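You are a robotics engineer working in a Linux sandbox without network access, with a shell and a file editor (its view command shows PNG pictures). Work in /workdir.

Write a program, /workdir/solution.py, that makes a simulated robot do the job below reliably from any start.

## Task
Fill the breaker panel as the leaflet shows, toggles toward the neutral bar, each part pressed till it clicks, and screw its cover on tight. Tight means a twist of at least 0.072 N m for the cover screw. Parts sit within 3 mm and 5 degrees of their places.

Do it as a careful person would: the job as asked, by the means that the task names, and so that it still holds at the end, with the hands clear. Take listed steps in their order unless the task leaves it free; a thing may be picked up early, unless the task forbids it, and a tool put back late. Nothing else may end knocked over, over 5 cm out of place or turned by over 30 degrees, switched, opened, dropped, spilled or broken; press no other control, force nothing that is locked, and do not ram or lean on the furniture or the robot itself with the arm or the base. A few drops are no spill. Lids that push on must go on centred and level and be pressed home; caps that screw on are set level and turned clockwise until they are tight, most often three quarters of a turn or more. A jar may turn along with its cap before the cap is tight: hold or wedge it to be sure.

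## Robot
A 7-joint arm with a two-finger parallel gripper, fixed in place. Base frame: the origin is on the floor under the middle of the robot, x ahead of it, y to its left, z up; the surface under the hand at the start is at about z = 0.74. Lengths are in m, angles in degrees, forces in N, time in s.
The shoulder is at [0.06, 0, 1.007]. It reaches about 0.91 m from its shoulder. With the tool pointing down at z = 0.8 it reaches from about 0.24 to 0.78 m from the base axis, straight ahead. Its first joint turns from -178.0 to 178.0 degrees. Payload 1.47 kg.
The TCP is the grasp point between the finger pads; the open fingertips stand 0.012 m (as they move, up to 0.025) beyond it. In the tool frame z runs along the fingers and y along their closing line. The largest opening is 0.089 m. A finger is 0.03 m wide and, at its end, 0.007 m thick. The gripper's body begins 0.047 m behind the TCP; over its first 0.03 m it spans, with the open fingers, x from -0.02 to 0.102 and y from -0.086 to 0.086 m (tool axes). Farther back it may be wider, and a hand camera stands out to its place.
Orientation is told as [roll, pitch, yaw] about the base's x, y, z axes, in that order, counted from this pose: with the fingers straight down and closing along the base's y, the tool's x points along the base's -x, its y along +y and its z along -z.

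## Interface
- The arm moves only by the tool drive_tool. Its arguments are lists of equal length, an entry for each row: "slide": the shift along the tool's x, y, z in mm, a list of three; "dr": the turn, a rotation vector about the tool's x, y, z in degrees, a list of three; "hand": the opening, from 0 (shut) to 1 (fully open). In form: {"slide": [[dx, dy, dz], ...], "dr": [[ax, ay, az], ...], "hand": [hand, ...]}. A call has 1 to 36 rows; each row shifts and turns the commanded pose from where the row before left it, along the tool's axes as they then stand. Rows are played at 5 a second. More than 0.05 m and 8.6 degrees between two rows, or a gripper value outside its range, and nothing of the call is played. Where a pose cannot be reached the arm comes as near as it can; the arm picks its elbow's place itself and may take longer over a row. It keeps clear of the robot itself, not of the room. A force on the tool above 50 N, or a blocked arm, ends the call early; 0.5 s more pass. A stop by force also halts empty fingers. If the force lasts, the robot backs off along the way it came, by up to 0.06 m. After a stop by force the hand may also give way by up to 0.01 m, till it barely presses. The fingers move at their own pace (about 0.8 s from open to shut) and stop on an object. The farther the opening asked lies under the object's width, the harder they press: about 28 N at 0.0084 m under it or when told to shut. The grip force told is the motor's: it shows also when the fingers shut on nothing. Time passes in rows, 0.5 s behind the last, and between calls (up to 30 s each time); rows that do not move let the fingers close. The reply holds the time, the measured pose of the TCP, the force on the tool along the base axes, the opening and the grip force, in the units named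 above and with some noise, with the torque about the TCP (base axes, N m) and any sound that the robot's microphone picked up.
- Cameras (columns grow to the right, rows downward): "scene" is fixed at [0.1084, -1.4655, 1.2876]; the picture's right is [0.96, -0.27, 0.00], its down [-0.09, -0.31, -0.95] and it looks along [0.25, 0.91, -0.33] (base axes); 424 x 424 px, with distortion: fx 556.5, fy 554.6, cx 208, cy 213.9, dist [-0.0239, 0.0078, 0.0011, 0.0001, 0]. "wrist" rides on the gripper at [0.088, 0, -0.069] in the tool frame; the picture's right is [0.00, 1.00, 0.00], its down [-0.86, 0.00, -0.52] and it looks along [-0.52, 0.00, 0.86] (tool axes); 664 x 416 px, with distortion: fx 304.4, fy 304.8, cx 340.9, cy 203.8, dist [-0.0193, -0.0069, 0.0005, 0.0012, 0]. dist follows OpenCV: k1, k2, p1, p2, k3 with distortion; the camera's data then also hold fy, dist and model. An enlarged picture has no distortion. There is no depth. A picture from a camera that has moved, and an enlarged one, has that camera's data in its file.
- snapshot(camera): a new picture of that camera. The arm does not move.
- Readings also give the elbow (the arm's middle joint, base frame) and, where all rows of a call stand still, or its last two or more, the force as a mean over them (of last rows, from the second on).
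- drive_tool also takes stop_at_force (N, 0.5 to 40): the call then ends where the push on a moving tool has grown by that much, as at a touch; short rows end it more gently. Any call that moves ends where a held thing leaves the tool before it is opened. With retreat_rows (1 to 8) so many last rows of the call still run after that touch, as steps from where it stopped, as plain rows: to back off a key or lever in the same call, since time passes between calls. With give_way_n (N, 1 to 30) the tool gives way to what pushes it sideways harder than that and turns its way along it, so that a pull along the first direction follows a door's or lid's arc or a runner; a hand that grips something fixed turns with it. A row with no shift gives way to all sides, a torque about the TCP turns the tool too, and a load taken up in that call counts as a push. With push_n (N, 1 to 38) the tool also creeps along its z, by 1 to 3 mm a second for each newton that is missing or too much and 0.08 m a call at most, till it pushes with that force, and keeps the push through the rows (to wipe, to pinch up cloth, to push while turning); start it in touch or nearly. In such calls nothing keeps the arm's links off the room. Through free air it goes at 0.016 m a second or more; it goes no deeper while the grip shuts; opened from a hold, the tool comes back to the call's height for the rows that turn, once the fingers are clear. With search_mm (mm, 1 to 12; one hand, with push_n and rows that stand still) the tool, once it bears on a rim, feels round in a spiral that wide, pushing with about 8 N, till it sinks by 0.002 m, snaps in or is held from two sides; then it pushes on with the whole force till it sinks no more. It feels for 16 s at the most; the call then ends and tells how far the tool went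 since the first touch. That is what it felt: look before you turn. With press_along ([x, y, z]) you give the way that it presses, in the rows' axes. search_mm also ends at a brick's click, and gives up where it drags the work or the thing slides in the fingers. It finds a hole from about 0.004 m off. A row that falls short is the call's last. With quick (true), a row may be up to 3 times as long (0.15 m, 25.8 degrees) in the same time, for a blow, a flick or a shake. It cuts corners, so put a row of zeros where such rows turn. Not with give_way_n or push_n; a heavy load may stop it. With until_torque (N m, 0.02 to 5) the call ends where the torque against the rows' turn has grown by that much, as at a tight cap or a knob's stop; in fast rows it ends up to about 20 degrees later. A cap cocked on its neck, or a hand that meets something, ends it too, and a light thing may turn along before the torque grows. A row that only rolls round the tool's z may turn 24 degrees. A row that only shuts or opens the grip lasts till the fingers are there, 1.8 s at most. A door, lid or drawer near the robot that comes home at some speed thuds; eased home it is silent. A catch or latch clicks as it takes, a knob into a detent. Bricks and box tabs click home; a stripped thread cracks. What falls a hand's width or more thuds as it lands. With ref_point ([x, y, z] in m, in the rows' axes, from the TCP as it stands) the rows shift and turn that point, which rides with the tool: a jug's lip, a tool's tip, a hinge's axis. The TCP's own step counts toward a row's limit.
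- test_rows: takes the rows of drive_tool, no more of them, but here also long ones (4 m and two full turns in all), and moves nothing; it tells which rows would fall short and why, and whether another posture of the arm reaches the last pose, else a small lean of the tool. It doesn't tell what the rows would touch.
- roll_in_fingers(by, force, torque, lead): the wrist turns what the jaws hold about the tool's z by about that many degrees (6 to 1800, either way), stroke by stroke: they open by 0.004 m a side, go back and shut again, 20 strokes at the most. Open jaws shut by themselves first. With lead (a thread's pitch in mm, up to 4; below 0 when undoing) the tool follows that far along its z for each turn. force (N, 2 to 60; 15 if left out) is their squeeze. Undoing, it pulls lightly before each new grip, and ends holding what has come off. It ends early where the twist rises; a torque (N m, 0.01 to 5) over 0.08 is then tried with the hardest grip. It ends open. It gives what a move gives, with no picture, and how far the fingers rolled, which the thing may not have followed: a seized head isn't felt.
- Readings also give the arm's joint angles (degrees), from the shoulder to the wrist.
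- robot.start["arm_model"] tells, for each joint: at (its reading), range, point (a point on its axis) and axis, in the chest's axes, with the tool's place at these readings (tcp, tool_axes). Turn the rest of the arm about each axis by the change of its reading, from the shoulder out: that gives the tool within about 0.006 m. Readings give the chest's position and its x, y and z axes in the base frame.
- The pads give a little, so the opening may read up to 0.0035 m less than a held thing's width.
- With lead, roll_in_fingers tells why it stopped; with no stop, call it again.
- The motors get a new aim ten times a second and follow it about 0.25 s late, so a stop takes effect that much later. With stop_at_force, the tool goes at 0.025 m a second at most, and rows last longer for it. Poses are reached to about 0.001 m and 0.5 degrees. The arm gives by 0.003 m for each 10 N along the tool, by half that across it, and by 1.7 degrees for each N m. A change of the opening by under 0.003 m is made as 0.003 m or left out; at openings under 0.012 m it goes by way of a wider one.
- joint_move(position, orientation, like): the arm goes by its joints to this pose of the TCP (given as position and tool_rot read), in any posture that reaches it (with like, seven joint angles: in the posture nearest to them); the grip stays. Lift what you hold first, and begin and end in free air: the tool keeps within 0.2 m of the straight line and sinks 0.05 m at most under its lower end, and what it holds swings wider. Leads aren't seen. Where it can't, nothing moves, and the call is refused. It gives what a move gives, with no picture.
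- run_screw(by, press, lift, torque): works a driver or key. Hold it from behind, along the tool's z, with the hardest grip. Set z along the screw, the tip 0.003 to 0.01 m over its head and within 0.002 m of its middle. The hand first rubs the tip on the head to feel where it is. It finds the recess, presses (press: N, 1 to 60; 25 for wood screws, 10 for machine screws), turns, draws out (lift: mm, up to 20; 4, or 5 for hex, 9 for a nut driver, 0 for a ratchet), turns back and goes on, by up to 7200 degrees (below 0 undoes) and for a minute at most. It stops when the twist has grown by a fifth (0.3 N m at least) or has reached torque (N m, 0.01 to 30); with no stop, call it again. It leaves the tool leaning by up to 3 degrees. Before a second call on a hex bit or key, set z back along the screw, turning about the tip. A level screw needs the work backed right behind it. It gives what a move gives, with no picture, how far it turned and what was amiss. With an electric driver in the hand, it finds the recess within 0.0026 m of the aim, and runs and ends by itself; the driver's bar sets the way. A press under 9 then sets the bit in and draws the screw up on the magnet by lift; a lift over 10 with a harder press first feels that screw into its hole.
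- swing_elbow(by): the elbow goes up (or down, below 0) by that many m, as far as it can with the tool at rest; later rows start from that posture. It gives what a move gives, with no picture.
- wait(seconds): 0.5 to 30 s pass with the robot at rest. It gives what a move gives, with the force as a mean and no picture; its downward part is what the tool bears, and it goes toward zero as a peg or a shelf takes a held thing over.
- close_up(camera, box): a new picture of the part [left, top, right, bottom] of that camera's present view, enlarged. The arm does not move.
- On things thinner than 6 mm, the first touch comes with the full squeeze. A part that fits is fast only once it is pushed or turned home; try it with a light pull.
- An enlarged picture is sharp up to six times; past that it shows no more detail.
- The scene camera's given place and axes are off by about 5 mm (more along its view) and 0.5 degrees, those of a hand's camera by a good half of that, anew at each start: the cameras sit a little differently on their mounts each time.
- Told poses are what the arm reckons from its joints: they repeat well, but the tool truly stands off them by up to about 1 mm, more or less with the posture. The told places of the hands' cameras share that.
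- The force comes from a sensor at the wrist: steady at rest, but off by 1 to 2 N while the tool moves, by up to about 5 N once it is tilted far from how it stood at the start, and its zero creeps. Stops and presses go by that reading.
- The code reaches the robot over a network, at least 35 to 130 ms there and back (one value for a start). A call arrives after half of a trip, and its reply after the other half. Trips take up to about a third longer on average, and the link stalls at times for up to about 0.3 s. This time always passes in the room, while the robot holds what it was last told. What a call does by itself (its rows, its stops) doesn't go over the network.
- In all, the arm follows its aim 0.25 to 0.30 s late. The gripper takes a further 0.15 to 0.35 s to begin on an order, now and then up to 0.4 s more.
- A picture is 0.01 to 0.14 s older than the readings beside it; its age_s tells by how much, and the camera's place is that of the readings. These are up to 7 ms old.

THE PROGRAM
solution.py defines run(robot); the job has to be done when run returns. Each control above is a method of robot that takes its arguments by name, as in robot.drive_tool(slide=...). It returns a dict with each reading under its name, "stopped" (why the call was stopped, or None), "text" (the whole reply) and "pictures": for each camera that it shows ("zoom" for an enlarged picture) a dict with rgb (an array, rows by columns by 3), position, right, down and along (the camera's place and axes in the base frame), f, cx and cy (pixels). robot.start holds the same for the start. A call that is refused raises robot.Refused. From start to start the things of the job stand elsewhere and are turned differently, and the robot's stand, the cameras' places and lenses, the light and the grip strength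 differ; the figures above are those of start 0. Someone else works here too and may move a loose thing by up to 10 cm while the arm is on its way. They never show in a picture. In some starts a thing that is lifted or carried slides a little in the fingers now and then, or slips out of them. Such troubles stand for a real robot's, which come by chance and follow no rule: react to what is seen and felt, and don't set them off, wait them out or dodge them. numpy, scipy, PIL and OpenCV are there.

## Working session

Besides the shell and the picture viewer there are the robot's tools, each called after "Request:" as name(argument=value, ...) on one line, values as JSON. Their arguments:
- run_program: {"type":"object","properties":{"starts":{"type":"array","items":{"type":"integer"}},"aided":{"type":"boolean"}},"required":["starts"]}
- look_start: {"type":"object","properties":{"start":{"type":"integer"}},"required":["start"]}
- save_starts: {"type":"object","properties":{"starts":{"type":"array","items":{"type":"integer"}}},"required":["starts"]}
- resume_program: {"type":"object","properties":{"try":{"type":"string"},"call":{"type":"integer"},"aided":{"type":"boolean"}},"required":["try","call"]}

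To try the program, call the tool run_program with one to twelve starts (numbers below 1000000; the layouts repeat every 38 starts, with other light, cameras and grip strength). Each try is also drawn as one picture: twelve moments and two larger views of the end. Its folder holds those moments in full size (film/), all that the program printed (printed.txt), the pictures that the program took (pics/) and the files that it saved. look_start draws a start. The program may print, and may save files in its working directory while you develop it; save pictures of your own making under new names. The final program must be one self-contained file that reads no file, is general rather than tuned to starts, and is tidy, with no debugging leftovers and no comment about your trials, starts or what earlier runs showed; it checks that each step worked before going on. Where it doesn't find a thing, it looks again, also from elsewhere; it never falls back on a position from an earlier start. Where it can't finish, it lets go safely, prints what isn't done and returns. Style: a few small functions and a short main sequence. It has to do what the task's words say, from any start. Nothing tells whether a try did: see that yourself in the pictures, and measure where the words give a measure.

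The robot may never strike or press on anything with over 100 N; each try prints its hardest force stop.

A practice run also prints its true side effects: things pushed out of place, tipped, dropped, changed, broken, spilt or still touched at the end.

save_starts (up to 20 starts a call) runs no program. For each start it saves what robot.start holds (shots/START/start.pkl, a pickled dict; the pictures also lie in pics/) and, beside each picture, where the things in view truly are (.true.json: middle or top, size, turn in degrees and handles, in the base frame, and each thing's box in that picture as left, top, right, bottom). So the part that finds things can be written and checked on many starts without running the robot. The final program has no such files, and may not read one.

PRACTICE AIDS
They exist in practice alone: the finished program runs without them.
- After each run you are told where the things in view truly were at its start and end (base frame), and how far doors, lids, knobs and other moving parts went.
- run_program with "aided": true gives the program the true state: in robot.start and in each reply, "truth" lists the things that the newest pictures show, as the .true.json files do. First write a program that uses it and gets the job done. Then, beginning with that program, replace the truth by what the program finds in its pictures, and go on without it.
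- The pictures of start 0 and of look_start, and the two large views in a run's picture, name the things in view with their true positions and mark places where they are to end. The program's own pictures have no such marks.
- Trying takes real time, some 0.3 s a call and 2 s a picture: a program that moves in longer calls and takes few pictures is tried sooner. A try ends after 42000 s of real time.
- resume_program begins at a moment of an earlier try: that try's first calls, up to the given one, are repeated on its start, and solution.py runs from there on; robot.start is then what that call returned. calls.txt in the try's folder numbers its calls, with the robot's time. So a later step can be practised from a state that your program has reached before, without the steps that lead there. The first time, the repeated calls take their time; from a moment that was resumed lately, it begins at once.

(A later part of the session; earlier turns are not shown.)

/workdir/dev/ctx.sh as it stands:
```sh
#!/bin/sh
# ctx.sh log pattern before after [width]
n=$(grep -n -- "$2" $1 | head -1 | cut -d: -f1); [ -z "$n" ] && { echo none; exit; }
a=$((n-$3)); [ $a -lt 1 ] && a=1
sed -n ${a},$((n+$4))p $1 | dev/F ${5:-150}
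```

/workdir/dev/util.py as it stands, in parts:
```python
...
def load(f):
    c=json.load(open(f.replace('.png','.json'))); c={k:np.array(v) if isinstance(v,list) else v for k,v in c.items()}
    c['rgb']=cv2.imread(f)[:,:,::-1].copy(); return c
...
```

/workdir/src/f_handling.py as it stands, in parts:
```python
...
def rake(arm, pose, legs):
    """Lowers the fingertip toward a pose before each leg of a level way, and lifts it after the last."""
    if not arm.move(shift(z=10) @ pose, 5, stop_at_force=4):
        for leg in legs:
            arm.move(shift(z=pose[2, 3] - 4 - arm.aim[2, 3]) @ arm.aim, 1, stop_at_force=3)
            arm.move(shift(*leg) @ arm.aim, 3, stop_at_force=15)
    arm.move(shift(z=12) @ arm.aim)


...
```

Request:
run_program(starts=[64,123,98,168,159,103,152,155,157,169])

```text
start 64: the program ran to its end; ended at 2413 s after 1147 calls; force stops 2, the hardest at 50 N; side effects: none; picture: runs/054_start64/film.png
truly, at the start (base frame, m): panel cover middle [0.467, 0.36, 0.75], turned 113.0 degrees; fifteen amp breaker middle [0.433, -0.414, 0.752], turned 125.0 degrees; twenty amp breaker middle [0.527, -0.25, 0.752], turned 124.0 degrees; thirty amp breaker middle [0.318, -0.346, 0.752], turned 18.0 degrees; blank filler middle [0.426, -0.335, 0.752], turned -78.0 degrees; twenty amp breaker middle [0.31, -0.127, 0.752], turned 18.0 degrees; fifteen amp breaker middle [0.376, 0.059, 0.752], turned 149.0 degrees; twenty amp breaker middle [0.664, -0.137, 0.752], turned -41.0 degrees; neutral bar middle [0.644, 0.142, 0.746], turned 145.0 degrees; cover screw middle [0.373, -0.204, 0.743], turned 179.0 degrees; cover screw middle [0.348, -0.428, 0.743], turned 99.0 degrees
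truly, at the end (base frame, m): panel cover middle [0.51, -0.03, 0.802], turned -90.0 degrees; fifteen amp breaker middle [0.535, 0.046, 0.782], turned -90.0 degrees; twenty amp breaker middle [0.535, -0.055, 0.782], turned -90.0 degrees; thirty amp breaker middle [0.535, -0.005, 0.782], turned -90.0 degrees; blank filler middle [0.535, -0.03, 0.777], turned 90.0 degrees; twenty amp breaker middle [0.535, 0.021, 0.782], turned -90.0 degrees; fifteen amp breaker middle [0.535, -0.081, 0.782], turned -90.0 degrees; twenty amp breaker middle [0.535, -0.106, 0.782], turned -90.0 degrees; cover screw middle [0.535, 0.079, 0.79], turned 100.0 degrees; cover screw middle [0.535, -0.139, 0.79], turned 4.0 degrees; cross screwdriver middle [0.642, -0.348, 0.755], turned -96.0 degrees; breaker panel leaflet middle [0.847, -0.024, 0.873], turned -92.0 degrees
Trouble: the bar part has slipped out.
Trouble: the fingers missed the bar part.
Trouble: the blue part has slipped out.
Trouble: the blue part has slipped out.
Trouble: something is in the way of the white part.
Trouble: the red part has slipped out.
Trouble: the cover part has shifted in the fingers.
Trouble: the screw part has slipped out.
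The panel is filled and closed.

start 123: the program ran to its end; ended at 1962 s after 971 calls; force stops 1, the hardest at 81 N; side effects: none; picture: runs/054_start123/film.png
truly, at the start (base frame, m): panel cover middle [0.453, 0.23, 0.75], turned -179.0 degrees; fifteen amp breaker middle [0.624, -0.488, 0.752], turned 89.0 degrees; twenty amp breaker middle [0.347, 0.041, 0.752], turned 47.0 degrees; thirty amp breaker middle [0.401, -0.44, 0.752], turned 23.0 degrees; blank filler middle [0.493, -0.224, 0.77], turned -93.0 degrees; twenty amp breaker middle [0.334, -0.432, 0.752], turned 103.0 degrees; fifteen amp breaker middle [0.33, -0.081, 0.752], turned 108.0 degrees; twenty amp breaker middle [0.671, -0.021, 0.752], turned -144.0 degrees; neutral bar middle [0.656, 0.196, 0.746], turned -163.0 degrees; cover screw middle [0.659, -0.231, 0.744], turned -164.0 degrees; cover screw middle [0.352, -0.196, 0.743], turned -169.0 degrees; cross screwdriver middle [0.596, -0.289, 0.755], turned -86.0 degrees
truly, at the end (base frame, m): panel cover middle [0.511, -0.03, 0.802], turned -90.0 degrees; fifteen amp breaker middle [0.535, -0.081, 0.782], turned -90.0 degrees; twenty amp breaker middle [0.535, 0.021, 0.782], turned -90.0 degrees; thirty amp breaker middle [0.535, -0.005, 0.782], turned -90.0 degrees; blank filler middle [0.535, -0.03, 0.777], turned -90.0 degrees; twenty amp breaker middle [0.535, -0.055, 0.782], turned -90.0 degrees; fifteen amp breaker middle [0.535, 0.046, 0.782], turned -90.0 degrees; twenty amp breaker middle [0.535, -0.106, 0.782], turned -90.0 degrees; cover screw middle [0.535, -0.139, 0.79], turned -107.0 degrees; cover screw middle [0.535, 0.079, 0.79], turned 95.0 degrees; cross screwdriver middle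 [0.596, -0.289, 0.755], turned -86.0 degrees; breaker panel leaflet middle [0.843, -0.093, 0.873], turned -94.0 degrees
Trouble: no clear way for the arm.
Trouble: the arm was stopped: the force on the tool passed its limit at 81 N (the readings are from after the stop); the commanded pose is now the measured one.
Trouble: the blue part is not where it was.
The panel is filled and closed.

start 98: the program ran to its end; ended at 1971 s after 953 calls; force stops 0; side effects: none; picture: runs/054_start98/film.png
truly, at the start (base frame, m): panel cover middle [0.526, 0.485, 0.75], turned -112.0 degrees; fifteen amp breaker middle [0.533, -0.188, 0.752], turned 92.0 degrees; twenty amp breaker middle [0.492, -0.381, 0.752], turned 139.0 degrees; thirty amp breaker middle [0.439, 0.083, 0.752], turned 6.0 degrees; blank filler middle [0.731, -0.382, 0.752], turned 115.0 degrees; twenty amp breaker middle [0.438, -0.184, 0.752], turned 143.0 degrees; fifteen amp breaker middle [0.457, -0.071, 0.752], turned -169.0 degrees; twenty amp breaker middle [0.624, -0.12, 0.752], turned 134.0 degrees; neutral bar middle [0.709, 0.416, 0.746], turned -74.0 degrees; cover screw middle [0.452, -0.307, 0.744], turned -176.0 degrees
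truly, at the end (base frame, m): panel cover middle [0.61, 0.12, 0.802], turned -90.0 degrees; fifteen amp breaker middle [0.635, 0.069, 0.782], turned -90.0 degrees; twenty amp breaker middle [0.635, 0.095, 0.782], turned -90.0 degrees; thirty amp breaker middle [0.635, 0.145, 0.782], turned -90.0 degrees; blank filler middle [0.635, 0.12, 0.777], turned -90.0 degrees; twenty amp breaker middle [0.635, 0.171, 0.782], turned -90.0 degrees; fifteen amp breaker middle [0.635, 0.196, 0.782], turned -90.0 degrees; twenty amp breaker middle [0.635, 0.044, 0.782], turned -90.0 degrees; cover screw middle [0.635, 0.011, 0.79], turned -111.0 degrees; cross screwdriver middle [0.772, -0.163, 0.755], turned -68.0 degrees; breaker panel leaflet middle [0.894, 0.224, 0.873], turned -80.0 degrees
Trouble: the bar part could not be gripped where it lay.
Trouble: the bar part has shifted in the fingers.
The panel is filled and closed.

start 168: the program ran to its end; ended at 1718 s after 849 calls; force stops 0; side effects: none; picture: runs/054_start168/film.png
truly, at the start (base frame, m): panel cover middle [0.128, 0.582, 0.75], turned -114.0 degrees; fifteen amp breaker middle [0.567, 0.041, 0.752], turned -56.0 degrees; twenty amp breaker middle [0.72, -0.006, 0.752], turned 15.0 degrees; thirty amp breaker middle [0.613, 0.179, 0.752], turned -68.0 degrees; blank filler middle [0.576, 0.397, 0.752], turned -134.0 degrees; twenty amp breaker middle [0.622, -0.096, 0.752], turned -34.0 degrees; fifteen amp breaker middle [0.366, 0.172, 0.752], turned -135.0 degrees; twenty amp breaker middle [0.452, 0.083, 0.752], turned -70.0 degrees; neutral bar middle [0.274, 0.715, 0.746], turned 137.0 degrees; cover screw middle [0.526, 0.141, 0.743], turned -99.0 degrees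; cover screw middle [0.655, 0.049, 0.743], turned -157.0 degrees; cross screwdriver middle [0.711, 0.238, 0.755], turned -38.0 degrees
truly, at the end (base frame, m): panel cover middle [0.417, 0.375, 0.802], turned -45.0 degrees; fifteen amp breaker middle [0.471, 0.356, 0.782], turned -45.0 degrees; twenty amp breaker middle [0.489, 0.338, 0.782], turned -45.0 degrees; thirty amp breaker middle [0.417, 0.41, 0.782], turned -45.0 degrees; blank filler middle [0.435, 0.392, 0.777], turned 135.0 degrees; twenty amp breaker middle [0.453, 0.374, 0.782], turned -45.0 degrees; fifteen amp breaker middle [0.381, 0.446, 0.782], turned -45.0 degrees; twenty amp breaker middle [0.399, 0.428, 0.782], turned -45.0 degrees; cover screw middle [0.358, 0.469, 0.79], turned 161.0 degrees; cover screw middle [0.512, 0.315, 0.79], turned -41.0 degrees; cross screwdriver middle [0.711, 0.238, 0.755], turned -38.0 degrees; breaker panel leaflet middle [0.565, 0.651, 0.873], turned -53.0 degrees
The panel is filled and closed.

start 159: the program ran to its end; ended at 830 s after 445 calls; force stops 0; side effects: none; picture: runs/054_start159/film.png
truly, at the start (base frame, m): panel cover middle [0.135, 0.647, 0.75], turned 169.0 degrees; fifteen amp breaker middle [0.824, 0.152, 0.752], turned -114.0 degrees; twenty amp breaker middle [0.243, 0.31, 0.752], turned -161.0 degrees; thirty amp breaker middle [0.467, 0.209, 0.752], turned -151.0 degrees; blank filler middle [0.707, 0.003, 0.752], turned 59.0 degrees; twenty amp breaker middle [0.536, 0.14, 0.752], turned 137.0 degrees; fifteen amp breaker middle [0.505, 0.017, 0.752], turned 15.0 degrees; twenty amp breaker middle [0.412, 0.105, 0.752], turned 114.0 degrees; neutral bar middle [0.424, 0.602, 0.746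], turned -22.0 degrees; cover screw middle [0.674, 0.097, 0.743], turned -124.0 degrees; cover screw middle [0.526, 0.301, 0.743], turned -28.0 degrees; breaker panel leaflet middle [0.649, 0.591, 0.873], turned -43.0 degrees; cross screwdriver middle [0.666, 0.322, 0.755], turned -51.0 degrees
truly, at the end (base frame, m): panel cover middle [0.135, 0.647, 0.75], turned 169.0 degrees; fifteen amp breaker middle [0.436, 0.392, 0.782], turned -45.0 degrees; twenty amp breaker middle [0.364, 0.464, 0.782], turned -45.0 degrees; thirty amp breaker middle [0.382, 0.446, 0.782], turned -45.0 degrees; blank filler middle [0.4, 0.428, 0.777], turned 135.0 degrees; twenty amp breaker middle [0.49, 0.18, 0.776], turned 180.0 degrees; fifteen amp breaker middle [0.346, 0.482, 0.782], turned -45.0 degrees; twenty amp breaker middle [0.418, 0.41, 0.782], turned -45.0 degrees; neutral bar middle [0.344, 0.373, 0.768], turned -45.0 degrees; cover screw middle [0.674, 0.097, 0.743], turned -124.0 degrees; cover screw middle [0.526, 0.301, 0.743], turned -28.0 degrees; cross screwdriver middle [0.666, 0.322, 0.755], turned -51.0 degrees
Trouble: the fingers missed the bar part.
Trouble: the bar part could not be gripped where it lay.
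Trouble: no clear way for the arm.
Trouble: no clear way for the arm.
Trouble: no clear way for the arm.
Trouble: no clear way for the arm.
Trouble: no clear way for the arm.
Trouble: no clear way for the arm.
Trouble: no clear way for the arm.
Trouble: no clear way for the arm.
Trouble: no clear way for the arm.
Trouble: no clear way for the arm.
Trouble: no clear way for the arm.
Trouble: no clear way for the arm.
Trouble: no clear way for the arm.
Trouble: no clear way for the arm.
Not done: part 7 of the row; the cover; setting the left screw; setting the right screw; tightening the left screw; tightening the right screw

start 103: the program ran to its end; ended at 2024 s after 913 calls; force stops 0; side effects: none; picture: runs/054_start103/film.png
truly, at the start (base frame, m): panel cover middle [0.236, 0.594, 0.75], turned -82.0 degrees; fifteen amp breaker middle [0.559, 0.127, 0.752], turned -17.0 degrees; twenty amp breaker middle [0.53, 0.011, 0.752], turned 165.0 degrees; thirty amp breaker middle [0.419, 0.105, 0.752], turned -85.0 degrees; blank filler middle [0.801, -0.014, 0.752], turned 121.0 degrees; twenty amp breaker middle [0.583, 0.269, 0.776], turned 139.0 degrees; fifteen amp breaker middle [0.674, 0.097, 0.752], turned 35.0 degrees; twenty amp breaker middle [0.298, 0.264, 0.752], turned -16.0 degrees; neutral bar middle [0.493, 0.503, 0.746], turned 135.0 degrees; cover screw middle [0.782, 0.096, 0.743], turned -139.0 degrees; cover screw middle [0.727, -0.064, 0.744], turned -26.0 degrees
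truly, at the end (base frame, m): panel cover middle [0.453, 0.339, 0.802], turned -45.0 degrees; fifteen amp breaker middle [0.416, 0.411, 0.782], turned -45.0 degrees; twenty amp breaker middle [0.524, 0.303, 0.782], turned -45.0 degrees; thirty amp breaker middle [0.452, 0.375, 0.782], turned -45.0 degrees; blank filler middle [0.47, 0.357, 0.777], turned -45.0 degrees; twenty amp breaker middle [0.434, 0.393, 0.782], turned -45.0 degrees; fifteen amp breaker middle [0.506, 0.321, 0.782], turned -45.0 degrees; twenty amp breaker middle [0.488, 0.339, 0.782], turned -45.0 degrees; cover screw middle [0.547, 0.28, 0.79], turned -66.0 degrees; cover screw middle [0.393, 0.434, 0.79], turned 127.0 degrees; cross screwdriver middle [0.725, 0.262, 0.755], turned -32.0 degrees; breaker panel leaflet middle [0.743, 0.501, 0.873], turned -38.0 degrees
Trouble: the fingers missed the bar part.
The panel is filled and closed.

start 152: the program ran to its end; ended at 164 s after 85 calls; force stops 0; side effects: panel neutral is still touched; picture: runs/054_start152/film.png
truly, at the start (base frame, m): panel cover middle [0.521, 0.219, 0.75], turned 71.0 degrees; fifteen amp breaker middle [0.463, -0.371, 0.752], turned 20.0 degrees; twenty amp breaker middle [0.658, -0.102, 0.752], turned -25.0 degrees; thirty amp breaker middle [0.609, -0.637, 0.752], turned -41.0 degrees; blank filler middle [0.411, -0.581, 0.752], turned -123.0 degrees; twenty amp breaker middle [0.337, -0.219, 0.752], turned 91.0 degrees; fifteen amp breaker middle [0.364, -0.097, 0.752], turned 52.0 degrees; twenty amp breaker middle [0.664, -0.237, 0.752], turned -109.0 degrees; neutral bar middle [0.702, 0.13, 0.746], turned -94.0 degrees; cover screw middle [0.569, -0.298, 0.743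], turned -3.0 degrees; cover screw middle [0.344, -0.341, 0.743], turned 116.0 degrees; cross screwdriver middle [0.642, -0.418, 0.755], turned -108.0 degrees
truly, at the end (base frame, m): panel cover middle [0.521, 0.219, 0.75], turned 71.0 degrees; fifteen amp breaker middle [0.463, -0.371, 0.752], turned 20.0 degrees; twenty amp breaker middle [0.658, -0.102, 0.752], turned -25.0 degrees; thirty amp breaker middle [0.609, -0.637, 0.752], turned -41.0 degrees; blank filler middle [0.411, -0.581, 0.752], turned -123.0 degrees; twenty amp breaker middle [0.337, -0.219, 0.752], turned 91.0 degrees; fifteen amp breaker middle [0.364, -0.097, 0.752], turned 52.0 degrees; twenty amp breaker middle [0.664, -0.237, 0.752], turned -109.0 degrees; neutral bar middle [0.614, 0.077, 1.313], turned 164.0 degrees; cover screw middle [0.569, -0.298, 0.743], turned -3.0 degrees; cover screw middle [0.344, -0.341, 0.743], turned 116.0 degrees
Trouble: the bar part has shifted in the fingers.
Trouble: the place is out of reach.
Trouble: the place is out of reach.
Trouble: the place is out of reach.
Trouble: the place is out of reach.
Trouble: the place is out of reach.
Trouble: the place is out of reach.
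Trouble: the place is out of reach.
Trouble: the place is out of reach.
Trouble: the place is out of reach.
Trouble: the place is out of reach.
Trouble: the place is out of reach.
Trouble: the place is out of reach.
Trouble: the place is out of reach.
Not done: the neutral bar; part 1 of the row; part 2 of the row; part 3 of the row; part 4 of the row; part 5 of the row; part 6 of the row; part 7 of the row; the cover; setting the left screw; setting the right screw; tightening the left screw; tightening the right screw

start 155: the program ran to its end; ended at 1836 s after 906 calls; force stops 0; side effects: none; picture: runs/054_start155/film.png
truly, at the start (base frame, m): panel cover middle [0.084, 0.614, 0.75], turned 137.0 degrees; fifteen amp breaker middle [0.488, 0.514, 0.752], turned 9.0 degrees; twenty amp breaker middle [0.403, 0.256, 0.752], turned -61.0 degrees; thirty amp breaker middle [0.554, 0.277, 0.752], turned -174.0 degrees; blank filler middle [0.268, 0.324, 0.77], turned 42.0 degrees; twenty amp breaker middle [0.737, 0.12, 0.752], turned -153.0 degrees; fifteen amp breaker middle [0.516, 0.14, 0.752], turned -121.0 degrees; twenty amp breaker middle [0.322, 0.209, 0.752], turned 89.0 degrees; neutral bar middle [0.312, 0.673, 0.746], turned -41.0 degrees; cover screw middle [0.529, 0.178, 0.743], turned 45.0 degrees; cover screw middle [0.473, 0.208, 0.743], turned -79.0 degrees
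truly, at the end (base frame, m): panel cover middle [0.347, 0.445, 0.802], turned -45.0 degrees; fifteen amp breaker middle [0.4, 0.427, 0.782], turned -45.0 degrees; twenty amp breaker middle [0.382, 0.445, 0.782], turned -45.0 degrees; thirty amp breaker middle [0.346, 0.481, 0.782], turned -45.0 degrees; blank filler middle [0.364, 0.463, 0.777], turned -45.0 degrees; twenty amp breaker middle [0.418, 0.409, 0.782], turned -45.0 degrees; fifteen amp breaker middle [0.31, 0.517, 0.782], turned -45.0 degrees; twenty amp breaker middle [0.328, 0.499, 0.782], turned -45.0 degrees; cover screw middle [0.441, 0.386, 0.79], turned -15.0 degrees; cover screw middle [0.287, 0.54, 0.79], turned 130.0 degrees; cross screwdriver middle [0.663, 0.326, 0.755], turned -51.0 degrees; breaker panel leaflet middle [0.598, 0.658, 0.873], turned -49.0 degrees
Trouble: no screw part is in sight.
The panel is filled and closed.

start 157: the program ran to its end; ended at 1689 s after 833 calls; force stops 0; side effects: none; picture: runs/054_start157/film.png
truly, at the start (base frame, m): panel cover middle [0.162, 0.515, 0.75], turned -29.0 degrees; fifteen amp breaker middle [0.549, 0.451, 0.752], turned 97.0 degrees; twenty amp breaker middle [0.393, 0.112, 0.752], turned 62.0 degrees; thirty amp breaker middle [0.686, -0.014, 0.752], turned -44.0 degrees; blank filler middle [0.806, 0.069, 0.752], turned -48.0 degrees; twenty amp breaker middle [0.603, -0.074, 0.752], turned 117.0 degrees; fifteen amp breaker middle [0.552, 0.091, 0.752], turned 99.0 degrees; twenty amp breaker middle [0.305, 0.185, 0.752], turned -175.0 degrees; neutral bar middle [0.326, 0.644, 0.746], turned -75.0 degrees; cover screw middle [0.469, 0.17, 0.743], turned 134.0 degrees; cover screw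 middle [0.633, 0.229, 0.744], turned 144.0 degrees; cross screwdriver middle [0.681, 0.258, 0.755], turned -47.0 degrees; breaker panel leaflet middle [0.618, 0.643, 0.873], turned -46.0 degrees
truly, at the end (base frame, m): panel cover middle [0.418, 0.375, 0.802], turned -45.0 degrees; fifteen amp breaker middle [0.471, 0.356, 0.782], turned -45.0 degrees; twenty amp breaker middle [0.453, 0.374, 0.782], turned -45.0 degrees; thirty amp breaker middle [0.417, 0.41, 0.782], turned -45.0 degrees; blank filler middle [0.435, 0.392, 0.777], turned 135.0 degrees; twenty amp breaker middle [0.489, 0.338, 0.782], turned -45.0 degrees; fifteen amp breaker middle [0.381, 0.446, 0.782], turned -45.0 degrees; twenty amp breaker middle [0.399, 0.428, 0.782], turned -45.0 degrees; cover screw middle [0.512, 0.315, 0.79], turned -41.0 degrees; cover screw middle [0.358, 0.469, 0.79], turned 143.0 degrees; cross screwdriver middle [0.681, 0.258, 0.755], turned -47.0 degrees; breaker panel leaflet middle [0.618, 0.643, 0.873], turned -46.0 degrees
The panel is filled and closed.

start 169: the program ran to its end; ended at 1954 s after 980 calls; force stops 0; side effects: none; picture: runs/054_start169/film.png
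truly, at the start (base frame, m): panel cover middle [0.533, 0.283, 0.75], turned -4.0 degrees; fifteen amp breaker middle [0.349, -0.321, 0.752], turned -91.0 degrees; twenty amp breaker middle [0.341, -0.11, 0.752], turned -64.0 degrees; thirty amp breaker middle [0.481, -0.547, 0.752], turned 99.0 degrees; blank filler middle [0.352, -0.556, 0.752], turned 159.0 degrees; twenty amp breaker middle [0.695, -0.434, 0.752], turned 102.0 degrees; fifteen amp breaker middle [0.335, -0.218, 0.752], turned -162.0 degrees; twenty amp breaker middle [0.487, -0.303, 0.752], turned 2.0 degrees; neutral bar middle [0.672, -0.059, 0.746], turned 133.0 degrees; cover screw middle [0.484, -0.4, 0.743], turned -108.0 degrees; cover screw middle [0.327, -0.399, 0.744], turned -157.0 degrees; cross screwdriver middle [0.588, -0.331, 0.755], turned -73.0 degrees
truly, at the end (base frame, m): panel cover middle [0.51, -0.08, 0.802], turned -90.0 degrees; fifteen amp breaker middle [0.535, -0.131, 0.782], turned -90.0 degrees; twenty amp breaker middle [0.535, -0.029, 0.782], turned -90.0 degrees; thirty amp breaker middle [0.535, -0.055, 0.782], turned -90.0 degrees; blank filler middle [0.535, -0.08, 0.777], turned 90.0 degrees; twenty amp breaker middle [0.535, -0.156, 0.782], turned -90.0 degrees; fifteen amp breaker middle [0.535, -0.004, 0.782], turned -90.0 degrees; twenty amp breaker middle [0.535, -0.105, 0.783], turned -90.0 degrees; cover screw middle [0.535, 0.029, 0.79], turned 95.0 degrees; cover screw middle [0.535, -0.189, 0.79], turned -110.0 degrees; cross screwdriver middle [0.588, -0.331, 0.755], turned -73.0 degrees; breaker panel leaflet middle [0.84, -0.012, 0.873], turned -87.0 degrees
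Trouble: the fingers missed the bar part.
Trouble: the green part has slipped out.
Trouble: something is in the way of the blue part.
Trouble: the red part has slipped out.
The panel is filled and closed.
```

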